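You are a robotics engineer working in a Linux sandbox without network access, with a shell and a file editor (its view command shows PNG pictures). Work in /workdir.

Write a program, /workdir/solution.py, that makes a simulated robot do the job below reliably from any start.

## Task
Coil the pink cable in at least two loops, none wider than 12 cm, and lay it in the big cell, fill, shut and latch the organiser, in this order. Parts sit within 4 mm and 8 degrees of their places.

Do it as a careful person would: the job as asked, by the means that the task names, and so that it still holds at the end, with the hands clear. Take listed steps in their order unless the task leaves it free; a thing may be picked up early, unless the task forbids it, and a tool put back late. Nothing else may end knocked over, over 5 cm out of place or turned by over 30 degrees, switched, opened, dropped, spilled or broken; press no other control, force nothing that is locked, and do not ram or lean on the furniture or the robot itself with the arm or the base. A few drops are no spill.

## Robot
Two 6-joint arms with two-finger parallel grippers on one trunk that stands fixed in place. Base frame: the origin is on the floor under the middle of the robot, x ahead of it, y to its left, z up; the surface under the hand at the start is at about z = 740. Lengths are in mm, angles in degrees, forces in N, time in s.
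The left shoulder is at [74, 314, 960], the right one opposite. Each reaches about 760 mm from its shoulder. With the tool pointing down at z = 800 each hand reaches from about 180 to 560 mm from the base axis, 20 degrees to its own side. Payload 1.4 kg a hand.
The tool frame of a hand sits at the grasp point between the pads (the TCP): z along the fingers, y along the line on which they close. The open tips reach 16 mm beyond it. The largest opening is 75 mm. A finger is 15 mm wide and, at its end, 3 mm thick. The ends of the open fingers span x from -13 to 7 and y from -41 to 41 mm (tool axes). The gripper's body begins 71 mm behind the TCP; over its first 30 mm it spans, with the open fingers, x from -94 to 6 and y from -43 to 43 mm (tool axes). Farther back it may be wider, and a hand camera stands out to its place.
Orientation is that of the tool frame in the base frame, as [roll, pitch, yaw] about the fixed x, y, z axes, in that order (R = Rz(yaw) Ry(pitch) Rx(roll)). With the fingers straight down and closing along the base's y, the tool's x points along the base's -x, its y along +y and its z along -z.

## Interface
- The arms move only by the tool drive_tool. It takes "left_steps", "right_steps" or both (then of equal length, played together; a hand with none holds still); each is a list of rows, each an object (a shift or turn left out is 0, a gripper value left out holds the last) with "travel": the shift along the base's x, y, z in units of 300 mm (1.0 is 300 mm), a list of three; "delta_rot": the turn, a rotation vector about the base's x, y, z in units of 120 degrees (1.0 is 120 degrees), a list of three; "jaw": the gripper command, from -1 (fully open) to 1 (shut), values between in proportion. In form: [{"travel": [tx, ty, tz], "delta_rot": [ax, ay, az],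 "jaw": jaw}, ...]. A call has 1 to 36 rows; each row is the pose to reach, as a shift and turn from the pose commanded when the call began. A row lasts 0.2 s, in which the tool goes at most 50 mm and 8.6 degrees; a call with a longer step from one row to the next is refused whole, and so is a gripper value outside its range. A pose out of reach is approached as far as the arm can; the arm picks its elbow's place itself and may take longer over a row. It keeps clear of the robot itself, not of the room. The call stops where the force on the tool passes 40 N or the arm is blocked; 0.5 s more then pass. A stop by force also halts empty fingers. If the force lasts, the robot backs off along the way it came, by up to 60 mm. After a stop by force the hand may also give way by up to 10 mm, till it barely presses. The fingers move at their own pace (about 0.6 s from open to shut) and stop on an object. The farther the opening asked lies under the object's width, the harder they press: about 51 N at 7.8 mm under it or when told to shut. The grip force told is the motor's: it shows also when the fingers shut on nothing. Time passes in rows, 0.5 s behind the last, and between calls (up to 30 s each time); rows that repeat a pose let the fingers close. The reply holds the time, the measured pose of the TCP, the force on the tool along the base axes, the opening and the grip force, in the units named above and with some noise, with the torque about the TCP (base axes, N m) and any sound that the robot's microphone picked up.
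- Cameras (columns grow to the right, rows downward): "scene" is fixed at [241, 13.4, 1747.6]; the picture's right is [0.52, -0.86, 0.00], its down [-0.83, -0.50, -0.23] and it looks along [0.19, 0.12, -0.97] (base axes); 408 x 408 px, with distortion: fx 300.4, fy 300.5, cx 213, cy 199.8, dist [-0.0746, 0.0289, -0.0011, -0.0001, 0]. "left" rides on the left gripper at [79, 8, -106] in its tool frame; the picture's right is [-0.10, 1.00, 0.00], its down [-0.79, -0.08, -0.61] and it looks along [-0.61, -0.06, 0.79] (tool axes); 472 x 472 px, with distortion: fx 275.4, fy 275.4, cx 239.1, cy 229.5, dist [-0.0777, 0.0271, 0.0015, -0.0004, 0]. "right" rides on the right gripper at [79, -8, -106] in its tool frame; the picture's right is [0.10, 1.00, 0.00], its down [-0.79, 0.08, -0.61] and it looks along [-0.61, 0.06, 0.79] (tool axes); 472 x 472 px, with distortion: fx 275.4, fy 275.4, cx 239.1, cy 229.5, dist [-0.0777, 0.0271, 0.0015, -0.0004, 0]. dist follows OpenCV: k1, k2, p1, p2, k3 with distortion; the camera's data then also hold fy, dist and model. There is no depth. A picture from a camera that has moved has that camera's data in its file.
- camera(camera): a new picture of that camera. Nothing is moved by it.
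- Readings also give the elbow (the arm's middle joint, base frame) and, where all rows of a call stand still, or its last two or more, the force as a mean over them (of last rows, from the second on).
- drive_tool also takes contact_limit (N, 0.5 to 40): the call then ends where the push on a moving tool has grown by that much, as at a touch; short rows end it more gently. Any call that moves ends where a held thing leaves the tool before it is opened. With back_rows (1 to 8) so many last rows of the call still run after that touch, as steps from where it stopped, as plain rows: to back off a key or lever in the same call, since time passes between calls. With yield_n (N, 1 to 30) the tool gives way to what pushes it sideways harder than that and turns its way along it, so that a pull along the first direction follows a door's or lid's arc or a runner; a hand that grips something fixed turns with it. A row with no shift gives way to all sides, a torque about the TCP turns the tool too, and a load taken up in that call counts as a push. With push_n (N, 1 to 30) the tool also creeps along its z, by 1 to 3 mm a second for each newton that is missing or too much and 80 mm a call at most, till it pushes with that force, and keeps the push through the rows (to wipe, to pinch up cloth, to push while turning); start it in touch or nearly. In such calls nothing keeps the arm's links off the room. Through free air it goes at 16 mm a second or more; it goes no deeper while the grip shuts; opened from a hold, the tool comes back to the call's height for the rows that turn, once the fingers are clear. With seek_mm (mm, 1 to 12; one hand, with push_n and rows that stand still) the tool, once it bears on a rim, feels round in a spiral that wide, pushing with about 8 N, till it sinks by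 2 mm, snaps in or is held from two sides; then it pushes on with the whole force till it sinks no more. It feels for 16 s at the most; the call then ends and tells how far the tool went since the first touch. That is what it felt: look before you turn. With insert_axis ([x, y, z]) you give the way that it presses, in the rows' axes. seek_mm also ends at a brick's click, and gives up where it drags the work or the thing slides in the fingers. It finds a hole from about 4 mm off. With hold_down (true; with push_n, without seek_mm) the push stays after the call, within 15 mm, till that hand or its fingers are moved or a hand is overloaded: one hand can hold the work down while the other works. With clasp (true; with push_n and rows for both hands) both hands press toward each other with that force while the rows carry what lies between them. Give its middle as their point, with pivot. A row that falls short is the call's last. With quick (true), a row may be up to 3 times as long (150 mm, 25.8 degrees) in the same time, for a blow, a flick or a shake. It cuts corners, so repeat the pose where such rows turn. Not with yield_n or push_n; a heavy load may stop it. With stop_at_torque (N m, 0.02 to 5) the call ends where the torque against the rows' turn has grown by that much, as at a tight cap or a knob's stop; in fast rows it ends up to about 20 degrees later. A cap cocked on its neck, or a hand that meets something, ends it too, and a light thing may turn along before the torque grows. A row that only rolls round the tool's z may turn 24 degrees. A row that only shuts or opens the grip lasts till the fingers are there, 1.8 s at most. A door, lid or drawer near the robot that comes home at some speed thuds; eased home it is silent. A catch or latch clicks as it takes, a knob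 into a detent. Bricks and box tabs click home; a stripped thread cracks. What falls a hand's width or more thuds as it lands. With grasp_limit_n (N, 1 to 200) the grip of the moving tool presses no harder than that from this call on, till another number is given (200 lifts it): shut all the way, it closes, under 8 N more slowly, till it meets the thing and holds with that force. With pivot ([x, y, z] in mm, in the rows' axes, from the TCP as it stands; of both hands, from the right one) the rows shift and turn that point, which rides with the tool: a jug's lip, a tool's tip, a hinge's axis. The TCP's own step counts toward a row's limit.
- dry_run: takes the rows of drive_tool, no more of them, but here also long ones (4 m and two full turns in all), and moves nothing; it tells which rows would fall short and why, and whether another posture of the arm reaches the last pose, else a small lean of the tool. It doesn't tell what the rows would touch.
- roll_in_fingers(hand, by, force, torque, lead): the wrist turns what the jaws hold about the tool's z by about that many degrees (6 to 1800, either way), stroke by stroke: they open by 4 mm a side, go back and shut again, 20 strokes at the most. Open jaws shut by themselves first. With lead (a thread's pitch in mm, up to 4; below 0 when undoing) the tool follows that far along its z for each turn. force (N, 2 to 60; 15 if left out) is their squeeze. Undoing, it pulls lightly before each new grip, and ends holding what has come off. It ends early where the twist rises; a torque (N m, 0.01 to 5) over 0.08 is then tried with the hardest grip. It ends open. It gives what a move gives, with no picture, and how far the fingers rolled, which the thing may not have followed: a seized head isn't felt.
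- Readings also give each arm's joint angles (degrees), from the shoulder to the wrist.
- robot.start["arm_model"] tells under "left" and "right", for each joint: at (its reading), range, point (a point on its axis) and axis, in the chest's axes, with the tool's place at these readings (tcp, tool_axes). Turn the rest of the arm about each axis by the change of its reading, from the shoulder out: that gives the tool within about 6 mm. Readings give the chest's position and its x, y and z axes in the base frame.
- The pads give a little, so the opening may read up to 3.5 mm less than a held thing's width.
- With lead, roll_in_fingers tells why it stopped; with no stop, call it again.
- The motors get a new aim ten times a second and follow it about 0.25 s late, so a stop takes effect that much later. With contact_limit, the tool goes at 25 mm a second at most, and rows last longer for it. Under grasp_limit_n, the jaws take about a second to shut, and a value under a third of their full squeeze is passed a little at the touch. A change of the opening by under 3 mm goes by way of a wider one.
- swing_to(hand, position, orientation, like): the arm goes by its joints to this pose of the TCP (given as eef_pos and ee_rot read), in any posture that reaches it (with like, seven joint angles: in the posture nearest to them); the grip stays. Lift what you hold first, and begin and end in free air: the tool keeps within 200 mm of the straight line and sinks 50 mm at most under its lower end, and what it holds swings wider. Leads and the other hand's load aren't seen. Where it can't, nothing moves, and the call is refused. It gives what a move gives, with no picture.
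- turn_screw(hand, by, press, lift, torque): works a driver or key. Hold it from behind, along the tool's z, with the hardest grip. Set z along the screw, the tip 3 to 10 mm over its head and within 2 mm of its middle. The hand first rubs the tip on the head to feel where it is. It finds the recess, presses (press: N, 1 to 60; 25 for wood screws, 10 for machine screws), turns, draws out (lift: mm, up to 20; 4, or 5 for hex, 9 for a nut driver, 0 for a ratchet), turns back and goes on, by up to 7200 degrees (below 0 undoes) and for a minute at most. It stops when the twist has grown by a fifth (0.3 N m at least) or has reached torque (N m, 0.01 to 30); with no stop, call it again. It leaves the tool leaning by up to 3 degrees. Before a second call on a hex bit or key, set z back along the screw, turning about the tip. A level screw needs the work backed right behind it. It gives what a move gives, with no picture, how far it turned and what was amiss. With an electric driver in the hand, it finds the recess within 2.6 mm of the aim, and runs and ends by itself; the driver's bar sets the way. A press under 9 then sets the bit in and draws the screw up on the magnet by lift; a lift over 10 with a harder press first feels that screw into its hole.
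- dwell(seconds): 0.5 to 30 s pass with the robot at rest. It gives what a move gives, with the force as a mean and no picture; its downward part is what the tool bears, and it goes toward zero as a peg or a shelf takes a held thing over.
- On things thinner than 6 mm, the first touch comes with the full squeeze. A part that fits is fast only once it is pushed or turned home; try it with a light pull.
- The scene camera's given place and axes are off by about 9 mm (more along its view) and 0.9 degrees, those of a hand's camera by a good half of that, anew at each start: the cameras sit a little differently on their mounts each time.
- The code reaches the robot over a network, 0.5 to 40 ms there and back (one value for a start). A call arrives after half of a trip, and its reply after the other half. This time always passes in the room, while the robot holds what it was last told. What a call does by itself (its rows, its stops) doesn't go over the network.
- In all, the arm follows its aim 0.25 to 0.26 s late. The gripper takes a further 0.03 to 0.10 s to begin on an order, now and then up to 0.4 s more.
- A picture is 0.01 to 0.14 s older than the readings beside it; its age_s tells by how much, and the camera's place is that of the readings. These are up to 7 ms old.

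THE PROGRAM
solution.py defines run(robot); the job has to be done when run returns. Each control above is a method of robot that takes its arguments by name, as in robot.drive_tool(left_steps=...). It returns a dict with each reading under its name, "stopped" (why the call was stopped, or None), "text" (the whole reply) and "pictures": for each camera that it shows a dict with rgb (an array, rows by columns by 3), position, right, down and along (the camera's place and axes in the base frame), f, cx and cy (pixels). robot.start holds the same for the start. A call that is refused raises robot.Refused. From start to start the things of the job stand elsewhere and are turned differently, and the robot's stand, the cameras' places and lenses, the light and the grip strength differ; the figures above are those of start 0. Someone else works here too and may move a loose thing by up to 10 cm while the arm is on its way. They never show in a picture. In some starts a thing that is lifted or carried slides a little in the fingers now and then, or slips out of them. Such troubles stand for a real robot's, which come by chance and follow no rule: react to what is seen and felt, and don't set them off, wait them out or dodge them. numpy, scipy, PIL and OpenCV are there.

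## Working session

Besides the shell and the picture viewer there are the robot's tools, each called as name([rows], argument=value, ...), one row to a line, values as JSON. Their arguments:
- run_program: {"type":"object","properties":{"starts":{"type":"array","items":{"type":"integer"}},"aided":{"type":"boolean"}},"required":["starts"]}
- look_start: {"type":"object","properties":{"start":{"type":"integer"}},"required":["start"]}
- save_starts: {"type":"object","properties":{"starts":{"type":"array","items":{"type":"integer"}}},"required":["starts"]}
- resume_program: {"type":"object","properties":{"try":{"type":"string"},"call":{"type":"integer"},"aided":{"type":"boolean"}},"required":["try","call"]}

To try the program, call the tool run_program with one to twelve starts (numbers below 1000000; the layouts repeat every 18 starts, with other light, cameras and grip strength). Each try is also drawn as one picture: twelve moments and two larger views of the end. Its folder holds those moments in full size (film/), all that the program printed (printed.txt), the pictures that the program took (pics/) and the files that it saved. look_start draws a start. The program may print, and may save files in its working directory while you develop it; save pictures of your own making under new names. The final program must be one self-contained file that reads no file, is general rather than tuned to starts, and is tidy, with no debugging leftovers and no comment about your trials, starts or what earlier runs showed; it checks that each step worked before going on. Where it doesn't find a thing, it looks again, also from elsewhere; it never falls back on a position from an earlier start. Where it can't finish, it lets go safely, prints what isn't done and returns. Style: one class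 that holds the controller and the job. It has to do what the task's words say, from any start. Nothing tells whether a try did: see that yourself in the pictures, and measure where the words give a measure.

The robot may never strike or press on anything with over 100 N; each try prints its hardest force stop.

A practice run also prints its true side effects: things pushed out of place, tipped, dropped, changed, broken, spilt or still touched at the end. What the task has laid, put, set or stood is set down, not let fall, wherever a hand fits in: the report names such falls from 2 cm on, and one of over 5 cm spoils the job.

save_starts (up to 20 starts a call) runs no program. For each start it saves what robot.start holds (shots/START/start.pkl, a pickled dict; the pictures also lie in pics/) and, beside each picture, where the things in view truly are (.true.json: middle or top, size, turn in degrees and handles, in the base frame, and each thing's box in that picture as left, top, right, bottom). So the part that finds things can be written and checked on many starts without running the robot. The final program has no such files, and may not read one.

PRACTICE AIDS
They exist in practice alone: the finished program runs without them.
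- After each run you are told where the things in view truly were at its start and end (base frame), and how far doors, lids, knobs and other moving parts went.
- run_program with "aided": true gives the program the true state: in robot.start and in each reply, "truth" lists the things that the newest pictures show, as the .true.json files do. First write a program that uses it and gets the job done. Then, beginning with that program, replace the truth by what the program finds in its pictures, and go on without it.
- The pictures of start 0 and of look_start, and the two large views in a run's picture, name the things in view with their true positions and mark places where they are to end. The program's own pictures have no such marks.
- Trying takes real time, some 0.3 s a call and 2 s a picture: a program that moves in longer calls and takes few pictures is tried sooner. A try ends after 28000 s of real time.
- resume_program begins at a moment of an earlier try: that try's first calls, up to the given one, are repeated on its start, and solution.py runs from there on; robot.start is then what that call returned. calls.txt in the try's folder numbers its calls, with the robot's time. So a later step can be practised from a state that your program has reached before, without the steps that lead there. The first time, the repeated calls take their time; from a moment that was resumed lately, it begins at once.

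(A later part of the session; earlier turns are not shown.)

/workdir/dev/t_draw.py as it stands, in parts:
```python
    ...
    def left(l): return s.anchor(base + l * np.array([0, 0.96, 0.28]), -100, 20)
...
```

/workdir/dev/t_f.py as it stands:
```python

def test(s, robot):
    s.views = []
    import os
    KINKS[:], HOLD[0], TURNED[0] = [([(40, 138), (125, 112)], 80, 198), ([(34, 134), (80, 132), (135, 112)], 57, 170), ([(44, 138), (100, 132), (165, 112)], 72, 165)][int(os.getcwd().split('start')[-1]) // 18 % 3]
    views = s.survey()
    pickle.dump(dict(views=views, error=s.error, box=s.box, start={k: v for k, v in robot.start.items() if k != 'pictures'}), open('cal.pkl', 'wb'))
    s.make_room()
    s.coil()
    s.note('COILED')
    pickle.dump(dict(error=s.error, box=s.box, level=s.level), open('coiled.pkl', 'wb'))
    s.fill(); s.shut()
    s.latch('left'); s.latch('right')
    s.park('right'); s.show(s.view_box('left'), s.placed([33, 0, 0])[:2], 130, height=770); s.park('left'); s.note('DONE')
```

run_program(starts=[3,12,16,4,19,23,18,29,51,45,38,53], aided=true)

```text
start 3: the program ran to its end; ended at 192 s after 144 calls; force stops 0; side effects: guest lead is still touched; picture: runs/067_start3/film.png
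truly, at the start (base frame, mm): pink cable middle [344.0, -246.0, 742.0]; big cell top [265.0, 21.0, 742.0], turned -114.0 degrees; guest cable organiser middle [277.0, 52.0, 753.0], turned -114.0 degrees; strapped white cable middle [335.0, 100.0, 752.0], turned -114.0 degrees; strapped white cable middle [334.0, 297.0, 750.0], turned -69.0 degrees; organiser lid middle [398.0, -2.0, 751.0], turned to 188.4 degrees (shut 0.0, open 200.0); wide pink plug middle [473.0, -145.0, 744.0], turned -63.0 degrees; small pink plug middle [500.0, -199.0, 743.0], turned -63.0 degrees; leaflet middle [677.0, 85.0, 873.0], turned -100.0 degrees
truly, at the end (base frame, mm): pink cable middle [351.0, -90.0, 755.0]; big cell top [308.0, 17.0, 742.0], turned -110.0 degrees; guest cable organiser middle [317.0, 49.0, 753.0], turned -110.0 degrees; strapped white cable middle [372.0, 101.0, 752.0], turned -110.0 degrees; strapped white cable middle [334.0, 297.0, 750.0], turned -69.0 degrees; organiser lid middle [442.0, 5.0, 751.0], turned to 188.4 degrees (shut 0.0, open 200.0); wide pink plug middle [495.0, -158.0, 746.0], turned -125.0 degrees; small pink plug middle [501.0, -206.0, 743.0], turned -131.0 degrees; right organiser latch middle [492.0, -72.0, 743.0], turned to 88.1 degrees (shut 0.0, open 110.0); left organiser latch middle [530.0, 33.0, 743.0], turned to 88.1 degrees (shut 0.0, open 110.0); leaflet middle [677.0, 85.0, 873.0], turned -100.0 degrees
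truly, parts that move: organiser lid turns from 0 (shut) to 200 (open) degrees: 188.4 at the start, 186.7 to 188.9 on the way, 188.4 at the end; right organiser latch turns from 0 (shut) to 110 (open) degrees: 88 at the start, 88 to 88.1 on the way, 88.1 at the end; left organiser latch turns from 0 (shut) to 110 (open) degrees: 88 at the start, 88 to 88.1 on the way, 88.1 at the end
EXC

start 12: the program ran to its end; ended at 514 s after 383 calls; force stops 0; side effects: none; picture: runs/067_start12/film.png
truly, at the start (base frame, mm): pink cable middle [331.0, -89.0, 742.0]; big cell top [292.0, 122.0, 742.0], turned -55.0 degrees; guest cable organiser middle [271.0, 149.0, 753.0], turned -55.0 degrees; strapped white cable middle [261.0, 223.0, 752.0], turned -55.0 degrees; strapped white cable middle [278.0, 376.0, 750.0], turned -138.0 degrees; organiser lid middle [380.0, 224.0, 751.0], turned to 188.4 degrees (shut 0.0, open 200.0); small pink plug middle [487.0, -80.0, 743.0], turned -112.0 degrees; wide pink plug middle [509.0, -24.0, 744.0], turned -112.0 degrees; leaflet middle [663.0, 99.0, 873.0], turned -87.0 degrees
truly, at the end (base frame, mm): pink cable middle [328.0, 119.0, 747.0]; big cell top [333.0, 119.0, 742.0], turned -68.0 degrees; guest cable organiser middle [319.0, 149.0, 753.0], turned -68.0 degrees; strapped white cable middle [325.0, 223.0, 752.0], turned -68.0 degrees; strapped white cable middle [264.0, 200.0, 752.0], turned -67.0 degrees; left organiser latch middle [239.0, 177.0, 764.0], turned to 0.0 degrees (shut 0.0, open 110.0); organiser lid middle [321.0, 150.0, 773.0], turned to -0.0 degrees (shut 0.0, open 200.0); wide pink plug middle [333.0, 87.0, 750.0], turned 117.0 degrees; right organiser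 latch middle [281.0, 73.0, 764.0], turned to 0.0 degrees (shut 0.0, open 110.0); small pink plug middle [348.0, 68.0, 746.0], turned -102.0 degrees
truly, parts that move: organiser lid turns from 0 (shut) to 200 (open) degrees: 188.4 at the start, -0 to 188.5 on the way, -0 at the end; left organiser latch turns from 0 (shut) to 110 (open) degrees: 88 at the start, -0 to 88.4 on the way, 0 at the end; right organiser latch turns from 0 (shut) to 110 (open) degrees: 88 at the start, -0 to 88.4 on the way, 0 at the end

start 16: the program ran to its end; ended at 350 s after 270 calls; force stops 0; side effects: guest lead is still touched; picture: runs/067_start16/film.png
truly, at the start (base frame, mm): pink cable middle [296.0, -277.0, 742.0]; big cell top [277.0, -73.0, 742.0], turned -86.0 degrees; guest cable organiser middle [273.0, -39.0, 753.0], turned -86.0 degrees; strapped white cable middle [302.0, 29.0, 752.0], turned -86.0 degrees; strapped white cable middle [394.0, 203.0, 750.0], turned 96.0 degrees; small pink plug middle [443.0, -235.0, 743.0], turned -107.0 degrees; organiser lid middle [405.0, -31.0, 751.0], turned to 188.4 degrees (shut 0.0, open 200.0); wide pink plug middle [461.0, -178.0, 744.0], turned -107.0 degrees; leaflet middle [674.0, -143.0, 873.0], turned -79.0 degrees
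truly, at the end (base frame, mm): pink cable middle [310.0, -124.0, 764.0]; big cell top [297.0, -75.0, 742.0], turned -88.0 degrees; guest cable organiser middle [294.0, -42.0, 753.0], turned -88.0 degrees; strapped white cable middle [325.0, 26.0, 752.0], turned -88.0 degrees; small pink plug middle [322.0, -133.0, 749.0], turned -111.0 degrees; organiser lid middle [426.0, -37.0, 751.0], turned to 188.4 degrees (shut 0.0, open 200.0); wide pink plug middle [402.0, -178.0, 745.0], turned -98.0 degrees; right organiser latch middle [501.0, -90.0, 743.0], turned to 88.3 degrees (shut 0.0, open 110.0); leaflet middle [674.0, -143.0, 873.0], turned -79.0 degrees
truly, parts that move: organiser lid turns from 0 (shut) to 200 (open) degrees: 188.4 at the start, 186.1 to 188.4 on the way, 188.4 at the end; left organiser latch turns from 0 (shut) to 110 (open) degrees: 88 at the start, 88 to 88.3 on the way, 88.3 at the end; right organiser latch turns from 0 (shut) to 110 (open) degrees: 88 at the start, 88 to 88.3 on the way, 88.3 at the end
EXC

start 4: the program ran to its end; ended at 471 s after 363 calls; force stops 0; side effects: none; picture: runs/067_start4/film.png
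truly, at the start (base frame, mm): pink cable middle [302.0, -409.0, 742.0]; big cell top [332.0, -38.0, 742.0], turned -90.0 degrees; guest cable organiser middle [330.0, -5.0, 753.0], turned -90.0 degrees; strapped white cable middle [363.0, 62.0, 752.0], turned -90.0 degrees; strapped white cable middle [431.0, 209.0, 750.0], turned 94.0 degrees; wide pink plug middle [448.0, -336.0, 744.0], turned -74.0 degrees; organiser lid middle [462.0, -4.0, 751.0], turned to 188.4 degrees (shut 0.0, open 200.0); small pink plug middle [464.0, -394.0, 743.0], turned -74.0 degrees; leaflet middle [710.0, -20.0, 873.0], turned -85.0 degrees
truly, at the end (base frame, mm): pink cable middle [321.0, -52.0, 751.0]; big cell top [327.0, -39.0, 742.0], turned -99.0 degrees; guest cable organiser middle [331.0, -6.0, 753.0], turned -99.0 degrees; strapped white cable middle [373.0, 55.0, 752.0], turned -98.0 degrees; strapped white cable middle [310.0, 68.0, 752.0], turned -99.0 degrees; small pink plug middle [355.0, -93.0, 748.0], turned -129.0 degrees; left organiser latch middle [276.0, 60.0, 764.0], turned to 0.0 degrees (shut 0.0, open 110.0); right organiser latch middle [258.0, -51.0, 764.0], turned to 0.0 degrees (shut 0.0, open 110.0); wide pink plug middle [345.0, -63.0, 752.0], turned 104.0 degrees
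truly, parts that move: organiser lid turns from 0 (shut) to 200 (open) degrees: 188.4 at the start, -0 to 188.5 on the way, -0 at the end; left organiser latch turns from 0 (shut) to 110 (open) degrees: 88 at the start, 0 to 88.4 on the way, 0 at the end; right organiser latch turns from 0 (shut) to 110 (open) degrees: 88 at the start, 0 to 88.4 on the way, 0 at the end

start 19: the program ran to its end; ended at 525 s after 402 calls; force stops 0; side effects: none; picture: runs/067_start19/film.png
truly, at the start (base frame, mm): pink cable middle [320.0, -256.0, 742.0]; big cell top [299.0, 6.0, 742.0], turned -104.0 degrees; guest cable organiser middle [305.0, 39.0, 753.0], turned -104.0 degrees; strapped white cable middle [353.0, 96.0, 752.0], turned -104.0 degrees; strapped white cable middle [335.0, 234.0, 750.0], turned -178.0 degrees; organiser lid middle [433.0, 7.0, 751.0], turned to 188.4 degrees (shut 0.0, open 200.0); wide pink plug middle [483.0, -261.0, 744.0], turned -102.0 degrees; small pink plug middle [470.0, -319.0, 743.0], turned -102.0 degrees; leaflet middle [631.0, -44.0, 873.0], turned -94.0 degrees
truly, at the end (base frame, mm): pink cable middle [303.0, -7.0, 748.0]; big cell top [299.0, -10.0, 742.0], turned -106.0 degrees; guest cable organiser middle [307.0, 22.0, 753.0], turned -106.0 degrees; strapped white cable middle [357.0, 78.0, 752.0], turned -106.0 degrees; strapped white cable middle [296.0, 96.0, 752.0], turned -106.0 degrees; left organiser latch middle [261.0, 94.0, 764.0], turned to 0.0 degrees (shut 0.0, open 110.0); small pink plug middle [299.0, -57.0, 748.0], turned 118.0 degrees
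truly, parts that move: organiser lid turns from 0 (shut) to 200 (open) degrees: 188.4 at the start, -0 to 190.1 on the way, -0 at the end; left organiser latch turns from 0 (shut) to 110 (open) degrees: 88 at the start, -0 to 88.5 on the way, 0 at the end; right organiser latch turns from 0 (shut) to 110 (open) degrees: 88 at the start, -0 to 88.6 on the way, 0 at the end

start 23: the program ran to its end; ended at 37 s after 28 calls; force stops 0; side effects: none; picture: runs/067_start23/film.png
truly, at the start (base frame, mm): pink cable middle [343.0, -236.0, 742.0]; big cell top [258.0, -6.0, 742.0], turned -67.0 degrees; guest cable organiser middle [243.0, 24.0, 753.0], turned -67.0 degrees; strapped white cable middle [248.0, 99.0, 752.0], turned -67.0 degrees; strapped white cable middle [244.0, 220.0, 750.0], turned -149.0 degrees; organiser lid middle [365.0, 75.0, 751.0], turned to 188.4 degrees (shut 0.0, open 200.0); small pink plug middle [509.0, -220.0, 743.0], turned -103.0 degrees; wide pink plug middle [523.0, -162.0, 744.0], turned -103.0 degrees
truly, at the end (base frame, mm): pink cable middle [343.0, -236.0, 742.0]; big cell top [258.0, -6.0, 742.0], turned -67.0 degrees; guest cable organiser middle [243.0, 24.0, 753.0], turned -67.0 degrees; strapped white cable middle [248.0, 99.0, 752.0], turned -67.0 degrees; strapped white cable middle [244.0, 220.0, 750.0], turned -149.0 degrees; small pink plug middle [509.0, -220.0, 743.0], turned -103.0 degrees; left organiser latch middle [411.0, 155.0, 743.0], turned to 88.0 degrees (shut 0.0, open 110.0); wide pink plug middle [523.0, -162.0, 744.0], turned -103.0 degrees; organiser lid middle [365.0, 75.0, 751.0], turned to 188.4 degrees (shut 0.0, open 200.0)
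truly, parts that move: organiser lid turns from 0 (shut) to 200 (open) degrees: 188.4 at the start, 188.4 to 188.4 on the way, 188.4 at the end; left organiser latch turns from 0 (shut) to 110 (open) degrees: 88 at the start, 88 to 88 on the way, 88 at the end; right organiser latch turns from 0 (shut) to 110 (open) degrees: 88 at the start, 88 to 88 on the way, 88 at the end
EXC

start 18: the program ran to its end; ended at 281 s after 228 calls; force stops 1, the hardest at 40 N; side effects: guest lead is still touched; picture: runs/067_start18/film.png
truly, at the start (base frame, mm): pink cable middle [443.0, -170.0, 742.0]; big cell top [400.0, 95.0, 742.0], turned -81.0 degrees; guest cable organiser middle [393.0, 128.0, 753.0], turned -81.0 degrees; strapped white cable middle [416.0, 199.0, 752.0], turned -81.0 degrees; strapped white cable middle [454.0, 375.0, 750.0], turned -124.0 degrees; wide pink plug middle [600.0, -126.0, 744.0], turned -85.0 degrees; organiser lid middle [524.0, 148.0, 751.0], turned to 188.4 degrees (shut 0.0, open 200.0)
truly, at the end (base frame, mm): pink cable middle [362.0, -41.0, 756.0]; big cell top [400.0, 95.0, 742.0], turned -81.0 degrees; guest cable organiser middle [393.0, 128.0, 753.0], turned -81.0 degrees; strapped white cable middle [416.0, 199.0, 752.0], turned -81.0 degrees; strapped white cable middle [454.0, 375.0, 750.0], turned -124.0 degrees; small pink plug middle [406.0, -40.0, 743.0], turned -1.0 degrees; wide pink plug middle [317.0, -121.0, 744.0], turned -180.0 degrees; organiser lid middle [524.0, 148.0, 751.0], turned to 188.4 degrees (shut 0.0, open 200.0); right organiser latch middle [605.0, 103.0, 743.0], turned to 88.2 degrees (shut 0.0, open 110.0); left organiser latch middle [588.0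, 214.0, 743.0], turned to 88.2 degrees (shut 0.0, open 110.0); leaflet middle [792.0, 130.0, 873.0], turned -85.0 degrees
truly, parts that move: organiser lid turns from 0 (shut) to 200 (open) degrees: 188.4 at the start, 188.4 to 188.4 on the way, 188.4 at the end; right organiser latch turns from 0 (shut) to 110 (open) degrees: 88 at the start, 88 to 88.2 on the way, 88.2 at the end; left organiser latch turns from 0 (shut) to 110 (open) degrees: 88 at the start, 88 to 88.2 on the way, 88.2 at the end
EXC

start 29: the program ran to its end; ended at 353 s after 251 calls; force stops 0; side effects: none; picture: runs/067_start29/film.png
truly, at the start (base frame, mm): pink cable middle [318.0, -271.0, 742.0]; big cell top [419.0, -26.0, 742.0], turned -69.0 degrees; guest cable organiser middle [405.0, 4.0, 753.0], turned -69.0 degrees; strapped white cable middle [413.0, 79.0, 752.0], turned -69.0 degrees; strapped white cable middle [382.0, 204.0, 750.0], turned -165.0 degrees; wide pink plug middle [417.0, -241.0, 744.0], turned -120.0 degrees; small pink plug middle [387.0, -293.0, 743.0], turned -120.0 degrees; organiser lid middle [529.0, 51.0, 751.0], turned to 188.4 degrees (shut 0.0, open 200.0); leaflet middle [721.0, -126.0, 873.0], turned -91.0 degrees
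truly, at the end (base frame, mm): pink cable middle [401.0, -198.0, 742.0]; big cell top [409.0, -27.0, 742.0], turned -69.0 degrees; guest cable organiser middle [396.0, 4.0, 753.0], turned -69.0 degrees; strapped white cable middle [404.0, 78.0, 752.0], turned -70.0 degrees; strapped white cable middle [382.0, 204.0, 750.0], turned -165.0 degrees; small pink plug middle [417.0, -288.0, 743.0], turned -164.0 degrees; wide pink plug middle [522.0, -232.0, 744.0], turned -167.0 degrees
truly, parts that move: organiser lid turns from 0 (shut) to 200 (open) degrees: 188.4 at the start, 186.5 to 189.6 on the way, 188.4 at the end; left organiser latch turns from 0 (shut) to 110 (open) degrees: 88 at the start, 88 to 88 on the way, 88 at the end; right organiser latch turns from 0 (shut) to 110 (open) degrees: 88 at the start, 88 to 95.5 on the way, 90 at the end
EXC

start 51: the program ran to its end; ended at 244 s after 174 calls; force stops 0; side effects: guest lead is still touched; picture: runs/067_start51/film.png
truly, at the start (base frame, mm): pink cable middle [292.0, -224.0, 742.0]; big cell top [261.0, 31.0, 742.0], turned -111.0 degrees; guest cable organiser middle [271.0, 63.0, 753.0], turned -111.0 degrees; strapped white cable middle [326.0, 114.0, 752.0], turned -111.0 degrees; strapped white cable middle [340.0, 268.0, 750.0], turned -114.0 degrees; organiser lid middle [394.0, 16.0, 751.0], turned to 188.4 degrees (shut 0.0, open 200.0); leaflet middle [650.0, 174.0, 873.0], turned -87.0 degrees; wide pink plug middle [454.0, -205.0, 744.0], turned -94.0 degrees; small pink plug middle [450.0, -265.0, 743.0], turned -94.0 degrees
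truly, at the end (base frame, mm): pink cable middle [340.0, -81.0, 757.0]; big cell top [291.0, 23.0, 742.0], turned -111.0 degrees; guest cable organiser middle [302.0, 55.0, 753.0], turned -111.0 degrees; strapped white cable middle [357.0, 104.0, 752.0], turned -112.0 degrees; strapped white cable middle [340.0, 268.0, 750.0], turned -114.0 degrees; small pink plug middle [371.0, -188.0, 746.0], turned -26.0 degrees; organiser lid middle [425.0, 6.0, 751.0], turned to 188.4 degrees (shut 0.0, open 200.0); wide pink plug middle [478.0, -169.0, 745.0], turned -152.0 degrees; left organiser latch middle [513.0, 31.0, 743.0], turned to 88.2 degrees (shut 0.0, open 110.0); leaflet middle [650.0, 174.0, 873.0], turned -87.0 degrees
truly, parts that move: organiser lid turns from 0 (shut) to 200 (open) degrees: 188.4 at the start, 186.8 to 188.5 on the way, 188.4 at the end; right organiser latch turns from 0 (shut) to 110 (open) degrees: 88 at the start, 88 to 88.1 on the way, 88.1 at the end; left organiser latch turns from 0 (shut) to 110 (open) degrees: 88 at the start, 88 to 88.2 on the way, 88.2 at the end
EXC

start 45: the program ran to its end; ended at 245 s after 172 calls; force stops 0; side effects: guest lead is still touched; picture: runs/067_start45/film.png
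truly, at the start (base frame, mm): pink cable middle [312.0, -261.0, 742.0]; big cell top [240.0, 100.0, 742.0], turned -124.0 degrees; guest cable organiser middle [258.0, 129.0, 753.0], turned -124.0 degrees; strapped white cable middle [323.0, 166.0, 752.0], turned -124.0 degrees; strapped white cable middle [354.0, 325.0, 750.0], turned 33.0 degrees; right organiser latch middle [396.0, -33.0, 743.0], turned to 88.0 degrees (shut 0.0, open 110.0); organiser lid middle [367.0, 55.0, 751.0], turned to 188.4 degrees (shut 0.0, open 200.0); wide pink plug middle [452.0, -177.0, 744.0], turned -70.0 degrees; small pink plug middle [472.0, -233.0, 743.0], turned -70.0 degrees; leaflet middle [689.0, 101.0, 873.0], turned -90.0 degrees
truly, at the end (base frame, mm): pink cable middle [340.0, -2.0, 758.0]; big cell top [295.0, 102.0, 742.0], turned -124.0 degrees; guest cable organiser middle [312.0, 130.0, 753.0], turned -124.0 degrees; strapped white cable middle [377.0, 167.0, 752.0], turned -124.0 degrees; strapped white cable middle [354.0, 325.0, 750.0], turned 33.0 degrees; small pink plug middle [352.0, -99.0, 745.0], turned -11.0 degrees; organiser lid middle [421.0, 56.0, 751.0], turned to 188.4 degrees (shut 0.0, open 200.0); wide pink plug middle [479.0, -92.0, 745.0], turned -151.0 degrees; left organiser latch middle [513.0, 61.0, 743.0], turned to 88.2 degrees (shut 0.0, open 110.0); leaflet middle [689.0, 101.0, 873.0], turned -90.0 degrees
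truly, parts that move: right organiser latch turns from 0 (shut) to 110 (open) degrees: 88 at the start, 88 to 88.2 on the way, 88.2 at the end; organiser lid turns from 0 (shut) to 200 (open) degrees: 188.4 at the start, 187.1 to 189.8 on the way, 188.4 at the end; left organiser latch turns from 0 (shut) to 110 (open) degrees: 88 at the start, 88 to 88.2 on the way, 88.2 at the end
EXC

start 38: the program ran to its end; ended at 208 s after 159 calls; force stops 0; side effects: guest lead is still touched; picture: runs/067_start38/film.png
truly, at the start (base frame, mm): pink cable middle [352.0, -336.0, 742.0]; big cell top [382.0, 11.0, 742.0], turned -81.0 degrees; guest cable organiser middle [375.0, 43.0, 753.0], turned -81.0 degrees; strapped white cable middle [397.0, 115.0, 752.0], turned -81.0 degrees; strapped white cable middle [335.0, 274.0, 750.0], turned -89.0 degrees; organiser lid middle [505.0, 65.0, 751.0], turned to 188.4 degrees (shut 0.0, open 200.0); wide pink plug middle [490.0, -249.0, 744.0], turned -68.0 degrees; small pink plug middle [512.0, -305.0, 743.0], turned -68.0 degrees; leaflet middle [709.0, -5.0, 873.0], turned -105.0 degrees
truly, at the end (base frame, mm): pink cable middle [425.0, -86.0, 756.0]; guest cable organiser middle [375.0, 43.0, 753.0], turned -81.0 degrees; strapped white cable middle [397.0, 115.0, 752.0], turned -81.0 degrees; strapped white cable middle [335.0, 274.0, 750.0], turned -89.0 degrees; organiser lid middle [505.0, 65.0, 751.0], turned to 188.4 degrees (shut 0.0, open 200.0); small pink plug middle [435.0, -184.0, 744.0], turned 4.0 degrees; wide pink plug middle [535.0, -178.0, 745.0], turned -152.0 degrees; left organiser latch middle [569.0, 132.0, 743.0], turned to 88.1 degrees (shut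 0.0, open 110.0); leaflet middle [710.0, -5.0, 873.0], turned -104.0 degrees
truly, parts that move: organiser lid turns from 0 (shut) to 200 (open) degrees: 188.4 at the start, 188.4 to 188.4 on the way, 188.4 at the end; left organiser latch turns from 0 (shut) to 110 (open) degrees: 88 at the start, 88 to 88.1 on the way, 88.1 at the end; right organiser latch turns from 0 (shut) to 110 (open) degrees: 88 at the start, 88 to 88.1 on the way, 88.1 at the end
EXC

start 53: the program ran to its end; ended at 177 s after 136 calls; force stops 0; side effects: guest lead is still touched; picture: runs/067_start53/film.png
truly, at the start (base frame, mm): pink cable middle [342.0, -210.0, 742.0]; big cell top [306.0, 34.0, 742.0], turned -86.0 degrees; guest cable organiser middle [302.0, 67.0, 753.0], turned -86.0 degrees; strapped white cable middle [331.0, 136.0, 752.0], turned -86.0 degrees; strapped white cable middle [389.0, 298.0, 750.0], turned 56.0 degrees; organiser lid middle [434.0, 76.0, 751.0], turned to 188.4 degrees (shut 0.0, open 200.0); small pink plug middle [478.0, -299.0, 743.0], turned -113.0 degrees; leaflet middle [694.0, -37.0, 873.0], turned -86.0 degrees
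truly, at the end (base frame, mm): pink cable middle [352.0, -57.0, 760.0]; guest cable organiser middle [302.0, 67.0, 753.0], turned -86.0 degrees; strapped white cable middle [331.0, 136.0, 752.0], turned -86.0 degrees; strapped white cable middle [389.0, 298.0, 750.0], turned 56.0 degrees; organiser lid middle [434.0, 76.0, 751.0], turned to 188.4 degrees (shut 0.0, open 200.0); small pink plug middle [404.0, -173.0, 746.0], turned -38.0 degrees; wide pink plug middle [490.0, -132.0, 746.0], turned -135.0 degrees; leaflet middle [694.0, -37.0, 873.0], turned -86.0 degrees
truly, parts that move: organiser lid turns from 0 (shut) to 200 (open) degrees: 188.4 at the start, 188.4 to 188.4 on the way, 188.4 at the end; left organiser latch turns from 0 (shut) to 110 (open) degrees: 88 at the start, 88 to 88.1 on the way, 88.1 at the end; right organiser latch turns from 0 (shut) to 110 (open) degrees: 88 at the start, 88 to 88.1 on the way, 88.1 at the end
EXC
```

```bash
cd /workdir; sed -n '26,36p;100,105p' v/load.txt; for d in runs/067_*; do echo "$d $(grep -c ' tuck' $d/log.txt) $(grep -e COILED -e DONE $d/log.txt | tr '\n' ' ') $(grep -v '^$' $d/log.txt | tail -1 | cut -c1-120)"; done
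```

```text
01:19:23
0.19 0.05 0.06 2/167 15394
%CPU ELAPSED     TIME CMD
01:19:53
0.97 0.25 0.12 4/180 15444
%CPU ELAPSED     TIME CMD
01:20:23
01:26:53
0.10 0.49 0.37 2/173 15550
%CPU ELAPSED     TIME CMD
runs/067_start12 0 373.6 COILED 514.2 DONE  514.2 DONE
runs/067_start16 0  <run_path>.Job.Failed: the pink cable could not be laid in a loop
runs/067_start18 0  <run_path>.Job.Failed: the end of the pink cable could not be gripped
runs/067_start19 0 389.5 COILED 525.0 DONE  525.0 DONE
runs/067_start23 0  <run_path>.Job.Failed: the organiser was not found
runs/067_start29 0  <run_path>.Job.Failed: the middle of the pink cable could not be gripped
runs/067_start3 0  <run_path>.Job.Failed: the end of the pink cable could not be gripped
runs/067_start38 0  IndexError: index 42 is out of bounds for axis 0 with size 42
runs/067_start4 1 350.9 COILED 471.0 DONE  471.0 DONE
runs/067_start45 0  IndexError: index 42 is out of bounds for axis 0 with size 42
runs/067_start51 0  IndexError: index 42 is out of bounds for axis 0 with size 42
runs/067_start53 0  IndexError: index 42 is out of bounds for axis 0 with size 42
```

```bash
cd /workdir
for n in 3 16 18 23 29; do echo "== $n"; grep -v -e ' pinch [lr]' -e '^  *[~^]' -e 'sweep \[\]' -e '^  ' runs/067_start$n/log.txt | sed 's/, /,/g; s/  */ /g' | cut -c1-110 | tail -22; done
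python - <<'P'
import cv2,numpy as np
I=[cv2.imread(f'runs/067_start{n}/tiles.png') for n in (12,4,19,3,16,18,29)]
print([i.shape for i in I])
cv2.imwrite('v/a.png',np.vstack([np.vstack([i,np.full((4,i.shape[1],3),255,np.uint8)]) for i in I]))
P
```

```text
== 3
71.5 relocate 34 289 [-3.9 -2.5 -0.8] -0.5
74.0 room 0 0
81.9 cable [ 453. -142.] 27 16 0 1
91.1 grip [ 162. -163.] 28 yaw 28 0 14.4
112.8 cable [ 467. -186.] -59 20 0 1
114.7 left grip (0,array([ -3.3,-150.7]),array([ 88.,268., 12.]))
120.3 strand left [ 283.4 -132.9] 88 0.65 [ 289.4 -133.5 753. ]
127.1 holds left 216 1.1
145.1 cable [ 472. -184.] 94 20 216 0
145.1 cable [ 453. -190.] -25 12 0 2
147.2 left grip (8,array([36.9,36.2]),array([ 34., 49.,-12.]))
151.1 strand left [323.6 54.1] 34 0.7 [323.6 54.1 770.5]
158.9 holds left 203 1.1
173.0 grip [ 190. -178.] -51 yaw -51 0 14.4
177.8 anchored {-1: 408.0,1: 447.0}
183.9 no tail grip 40 [ 174.8 -161.2] 7 0.625
186.7 no tail grip 40 [ 174.1 -160. ] 6 0.625
189.5 no tail grip 40 [ 177.2 -162.5] 6 0.625
192.4 no tail grip 40 [ 175.4 -162.2] 6 0.625
192.4 Traceback (most recent call last):
<run_path>.Job.Failed: the end of the pink cable could not be gripped

== 16
228.6 relocate 19 171 [-0.9 0.3 -0.1] -0.0
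241.0 tail 80 [ 26. -147.] 101 yaw -79 0 30 1.4
241.0 stroke 1 turned 273 can 515
243.5 holds right 250 1.4
245.9 hook [-13. -26.] [ 77. -24.] [-24. 0.] 0
256.2 laid 500
263.0 relocate 25 226 [ 1.2 -1.6 0.3] -0.6
263.0 plug [ 23. -51.] 2 10 13.2
277.1 tail 40 [ 186. -150.] -86 yaw 94 0 30 1.4
281.5 taut 393 400
301.0 tail 124 [ 123. -192.] -79 yaw 101 0 30 1.4
304.7 taut 386 388
317.3 relocate 26 231 [-1.1 0.9 0.4] -0.8
326.7 tail 80 [ -18. -158.] -165 yaw 15 0 30 1.7
326.7 stroke -1 turned 189 can 281
340.2 no tail grip 80 [ 65.7 -19.7] 30 0.9230769230769231
343.4 no tail grip 80 [ 65.7 -19.1] 30 0.9230769230769231
346.6 no tail grip 80 [ 66.8 -23.6] 30 1.0
349.7 no tail grip 80 [ 65.7 -20.9] 30 1.0
349.7 Traceback (most recent call last):
<run_path>.Job.Failed: the pink cable could not be laid in a loop

== 18
173.9 tail 32 [ 170. -236.] -40 yaw -40 36 30 0.9
179.7 taut 454 455
192.4 short: 67 []
196.1 short: 49 []
198.8 short: 115 []
200.6 tail 92 [ 209. -412.] -179 yaw 1 36 30 0.0
213.5 taut None 449
217.7 holds left 183 0.9
230.5 tail 80 [176. -75.] 56 yaw 56 36 30 1.5
234.9 short: 77 []
236.6 taut 328 449
240.1 short: 50 []
241.4 short: 45 ['row 3 (right hand): the force on the tool passed its limit at 40 N (the readings are from af
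247.4 no tail grip 135 [ -24.8 -295.6] 6 1.0
250.1 no tail
252.7 no tail grip 135 [ -24.6 -295.8] 6 1.0
263.1 tail 136 [ 70. -294.] -134 yaw 46 0 30 1.3
276.9 taut None 323
281.2 holds left 247 1.1
281.2 Traceback (most recent call last):
<run_path>.Job.Failed: the end of the pink cable could not be gripped

== 23
36.5 Traceback (most recent call last):
<run_path>.Job.Failed: the organiser was not found

== 29
205.9 cable [ 524. -214.] -74 19 1 1
207.6 left grip (0,array([ -49.6,-116.7]),array([ 48.,228., 24.]))
212.0 strand left [ 360. -131.6] 48 0.63 [ 360.7 -132.3 770.5]
219.0 holds left 150 0.0
236.1 cable [ 524. -215.] -74 19 1 1
237.8 left grip (0,array([ -49.7,-117.8]),array([ 47.,227., 24.]))
242.2 strand left [ 359.9 -132.6] 47 0.63 [ 360.5 -133.4 768. ]
249.5 holds left 81 0.0
266.7 cable [ 524. -215.] -74 19 2 1
268.4 left grip (12,array([ -59.7,-129.9]),array([ 46., 61.,-12.]))
272.8 strand left [ 349.9 -144.7] 46 0.64 [ 352.1 -148. 760.5]
281.7 holds left 0 0.0
295.5 cable [ 524. -214.] -74 19 1 1
306.7 grip [ 116. -197.] -75 yaw -75 0 14.3
306.7 sweep [(43,-40,-16),(27,-40,-16),(10,-40,-16)] (-75,-8,-8) (-90,0,0)
331.9 cable [ 524. -216.] -75 19 2 1
333.6 left grip (12,array([ -57.2,-122.7]),array([ 44., 59.,-12.]))
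338.0 strand left [ 352.4 -137.5] 44 0.65 [ 352.4 -137.5 768. ]
346.8 holds left 0 0.0
352.9 Traceback (most recent call last):
<run_path>.Job.Failed: the middle of the pink cable could not be gripped

[(320, 1920, 3), (320, 1920, 3), (320, 1920, 3), (160, 1920, 3), (320, 1920, 3), (160, 1920, 3), (160, 1920, 3)]
```

View /workdir/v/a.png

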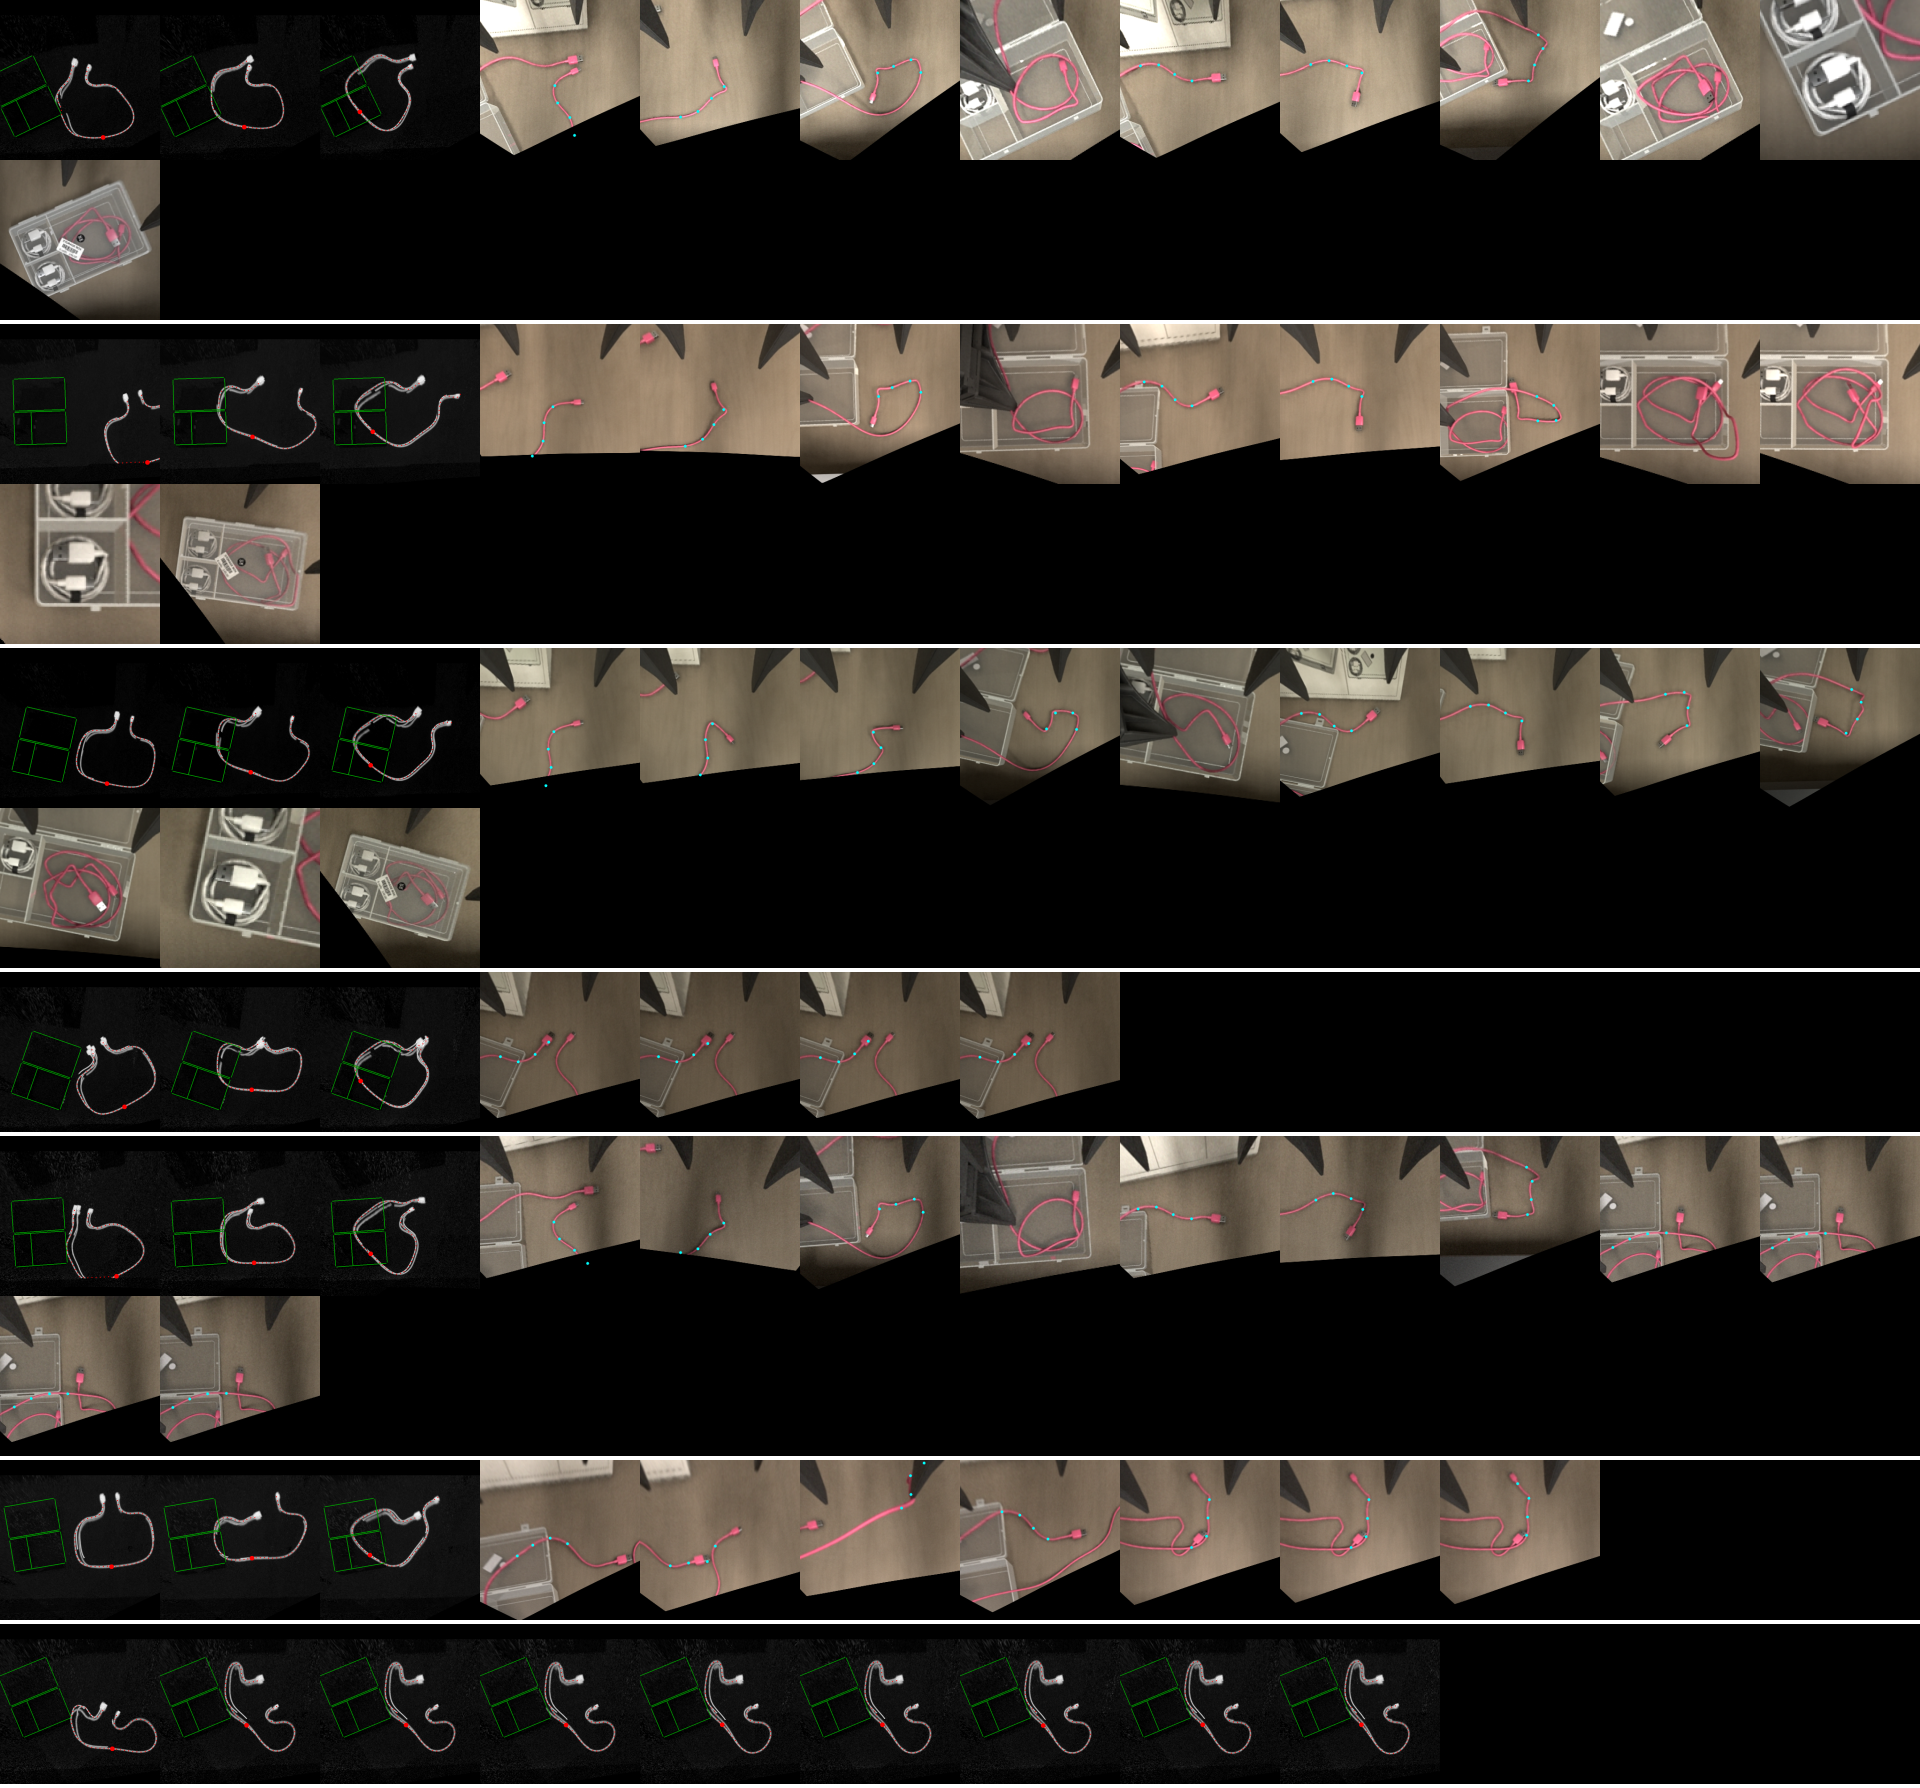

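```bash
cd /workdir && grep -v -e '^  *[~^]' -e '^  ' runs/067_start29/log.txt | sed 's/, /,/g; s/  */ /g' | cut -c1-150 | sed -n 2,22p; grep -h -e stroke -e hook -e ' plug' -e laid runs/067_start{12,4,19}/log.txt | cut -c1-90 | tr '\n' ';'; grep -h 'stroke -1' runs/066_*/log.txt | tr '\n' ';'; tail -12 runs/067_start23/log.txt | cut -c1-100 | grep -v '\^'; python - <<'P'
import glob,cv2,numpy as np
fs=[f for f in sorted(glob.glob('runs/067_start23/pics/*.png')) if '/000' not in f]
print([f[-13:-4] for f in fs])
ims=[cv2.resize(cv2.imread(f)[:380],(300,240)) for f in fs][:12]
gs=[f for f in sorted(glob.glob('runs/067_start29/pics/*left.png')) if '/000' not in f]
print([f[-13:-4] for f in gs])
ims+=[ims[0]*0]*(-len(ims)%6)+[cv2.resize(cv2.imread(f)[:380],(300,240)) for f in gs[-18:-6]]
ims+=[ims[0]*0]*(-len(ims)%6)
cv2.imwrite('v/a.png',np.vstack([np.hstack(ims[k:k+6]) for k in range(0,len(ims),6)]))
P
```

```text
50.2 room -8 0
56.4 pinch left [509. 172. 764.] lag [ 3.7 -0.9 6.9] err [-0.2 -0.6 -0.6] 4 [2.0,0.1,5.7] 0.0
66.2 relocate 32 249 [-2.3 -2.9 -0.6] -0.0
69.0 room 0 0
76.9 cable [ 419. -230.] -27 17 0 1
84.9 pinch right [ 420. -227. 756.] lag [2.4 2. 5.4] err [ 1.1 0. -2.4] 8 [-0.4,0.0,5.5] 0.0
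86.2 grip [ 10. -212.] -27 yaw -27 0 14.3
86.2 sweep [(43,-40,-16),(27,-40,-16),(10,-40,-16)] (-27,-8,-8) (-90,0,0)
109.9 cable [ 525. -217.] -72 19 0 1
111.7 left grip (0,array([ -52.5,-132.5]),array([ 54.,234., 24.]))
116.3 strand left [ 357.1 -147.3] 54 0.6 [ 356.5 -146.6 773. ]
123.6 holds left 139 0.0
123.6 sweep [] (-126,-8,0) (-135,0,0)
141.1 cable [ 525. -217.] -72 19 1 1
142.8 left grip (8,array([ -55.6,-138. ]),array([ 54., 54.,-12.]))
147.3 strand left [ 354. -152.8] 54 0.63 [ 355.4 -154.2 765.5]
156.1 holds left 0 0.0
169.6 cable [ 525. -216.] -71 19 0 1
179.5 pinch right [ 527. -214. 754.] lag [1.9 0.9 8. ] err [ 1.1 0. -0. ] 8 [-0.1,-0.2,4.8] -2.4
180.8 grip [ 117. -199.] -71 yaw -71 0 14.3
180.8 sweep [(43,-40,-16),(27,-40,-16),(10,-40,-16)] (-71,-8,-8) (-90,0,0)
251.1 stroke 1 turned 281 can 531;255.7 hook [-22. -19.] [ 61. -47.] [-8.  0.] 0;266.3 laid 500;272.6 plug [  4. -38.] 12 10 24.4;272.6 plug [  67. -182.] -90 9 -127.6;341.8 stroke -1 turned 222 can 445;345.8 hook [ 21. -21.] [-39. -92.] [ 4. 36.] 4;355.2 laid 443;373.6 plug [-23. -28.] -151 17 28.2;373.6 plug [-20. -49.] -54 10 3.4;373.6 plug [-56.  -3.] -81 9 11.6;373.6 plug [17. 23.] 122 9 29.6;218.5 stroke 1 turned 271 can 516;223.3 hook [-12. -26.] [72.  5.] [-20.   0.] 0;233.0 laid 500;241.4 plug [ 25. -49.] -18 10 11.3;241.4 plug [ 136. -115.] 90 9 -75.6;305.0 stroke -1 turned 333 can 460;309.2 hook [ 28. -10.] [109. -85.] [-24.  -4.] 31;316.2 laid 443;333.9 plug [ 16. -35.] -148 16 19.2;350.9 plug [ 22. -48.] -31 11 9.7;350.9 plug [ 12. -19.] 32 11 37.4;350.9 plug [25. 41.] 127 9 14.1;244.6 stroke 1 turned 331 can 525;249.3 hook [ -5. -29.] [-26. -87.] [24. 24.] 0;259.7 laid 500;267.0 plug [ -8. -38.] -151 9 18.9;357.5 stroke -1 turned 238 can 451;362.0 hook [29. -4.] [-10. -74.] [ 4. 16.]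 0;372.0 laid 443;389.5 plug [ -9. -23.] -143 15 27.4;389.5 plug [  6. -43.] -143 11 11.2;307.5 stroke -1 turned 298 can 454;278.4 stroke -1 turned 227 can 452;304.4 stroke -1 turned 284 can 447;307.7 stroke -1 turned 281 can 452;314.1 stroke -1 turned 226 can 460;300.4 stroke -1 turned 201 can 280;338.9 stroke -1 turned 238 can 460;271.8 stroke -1 turned 238 can 453;  File "solution.py", line 1602, in run
    try: test(s, robot)
  File "solution.py", line 1583, in test
    views = s.survey()
  File "solution.py", line 582, in survey
    self.register(views, box)
  File "solution.py", line 535, in register
    raise self.Failed('the organiser was not found')
<run_path>.Job.Failed: the organiser was not found

['/005_left', '/007_left', '/009_left', '/012_left', '016_right', '018_right', '020_right', '023_right', '025_right', '027_right', '030_right', '032_right']
['/005_left', '/007_left', '/009_left', '/012_left', '/014_left', '/016_left', '/018_left', '/021_left', '/056_left', '/097_left', '/099_left', '/106_left', '/124_left', '/126_left', '/133_left', '/173_left', '/175_left', '/182_left', '/199_left', '/201_left', '/208_left', '/225_left', '/228_left', '/234_left', '/273_left', '/275_left', '/282_left']
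```

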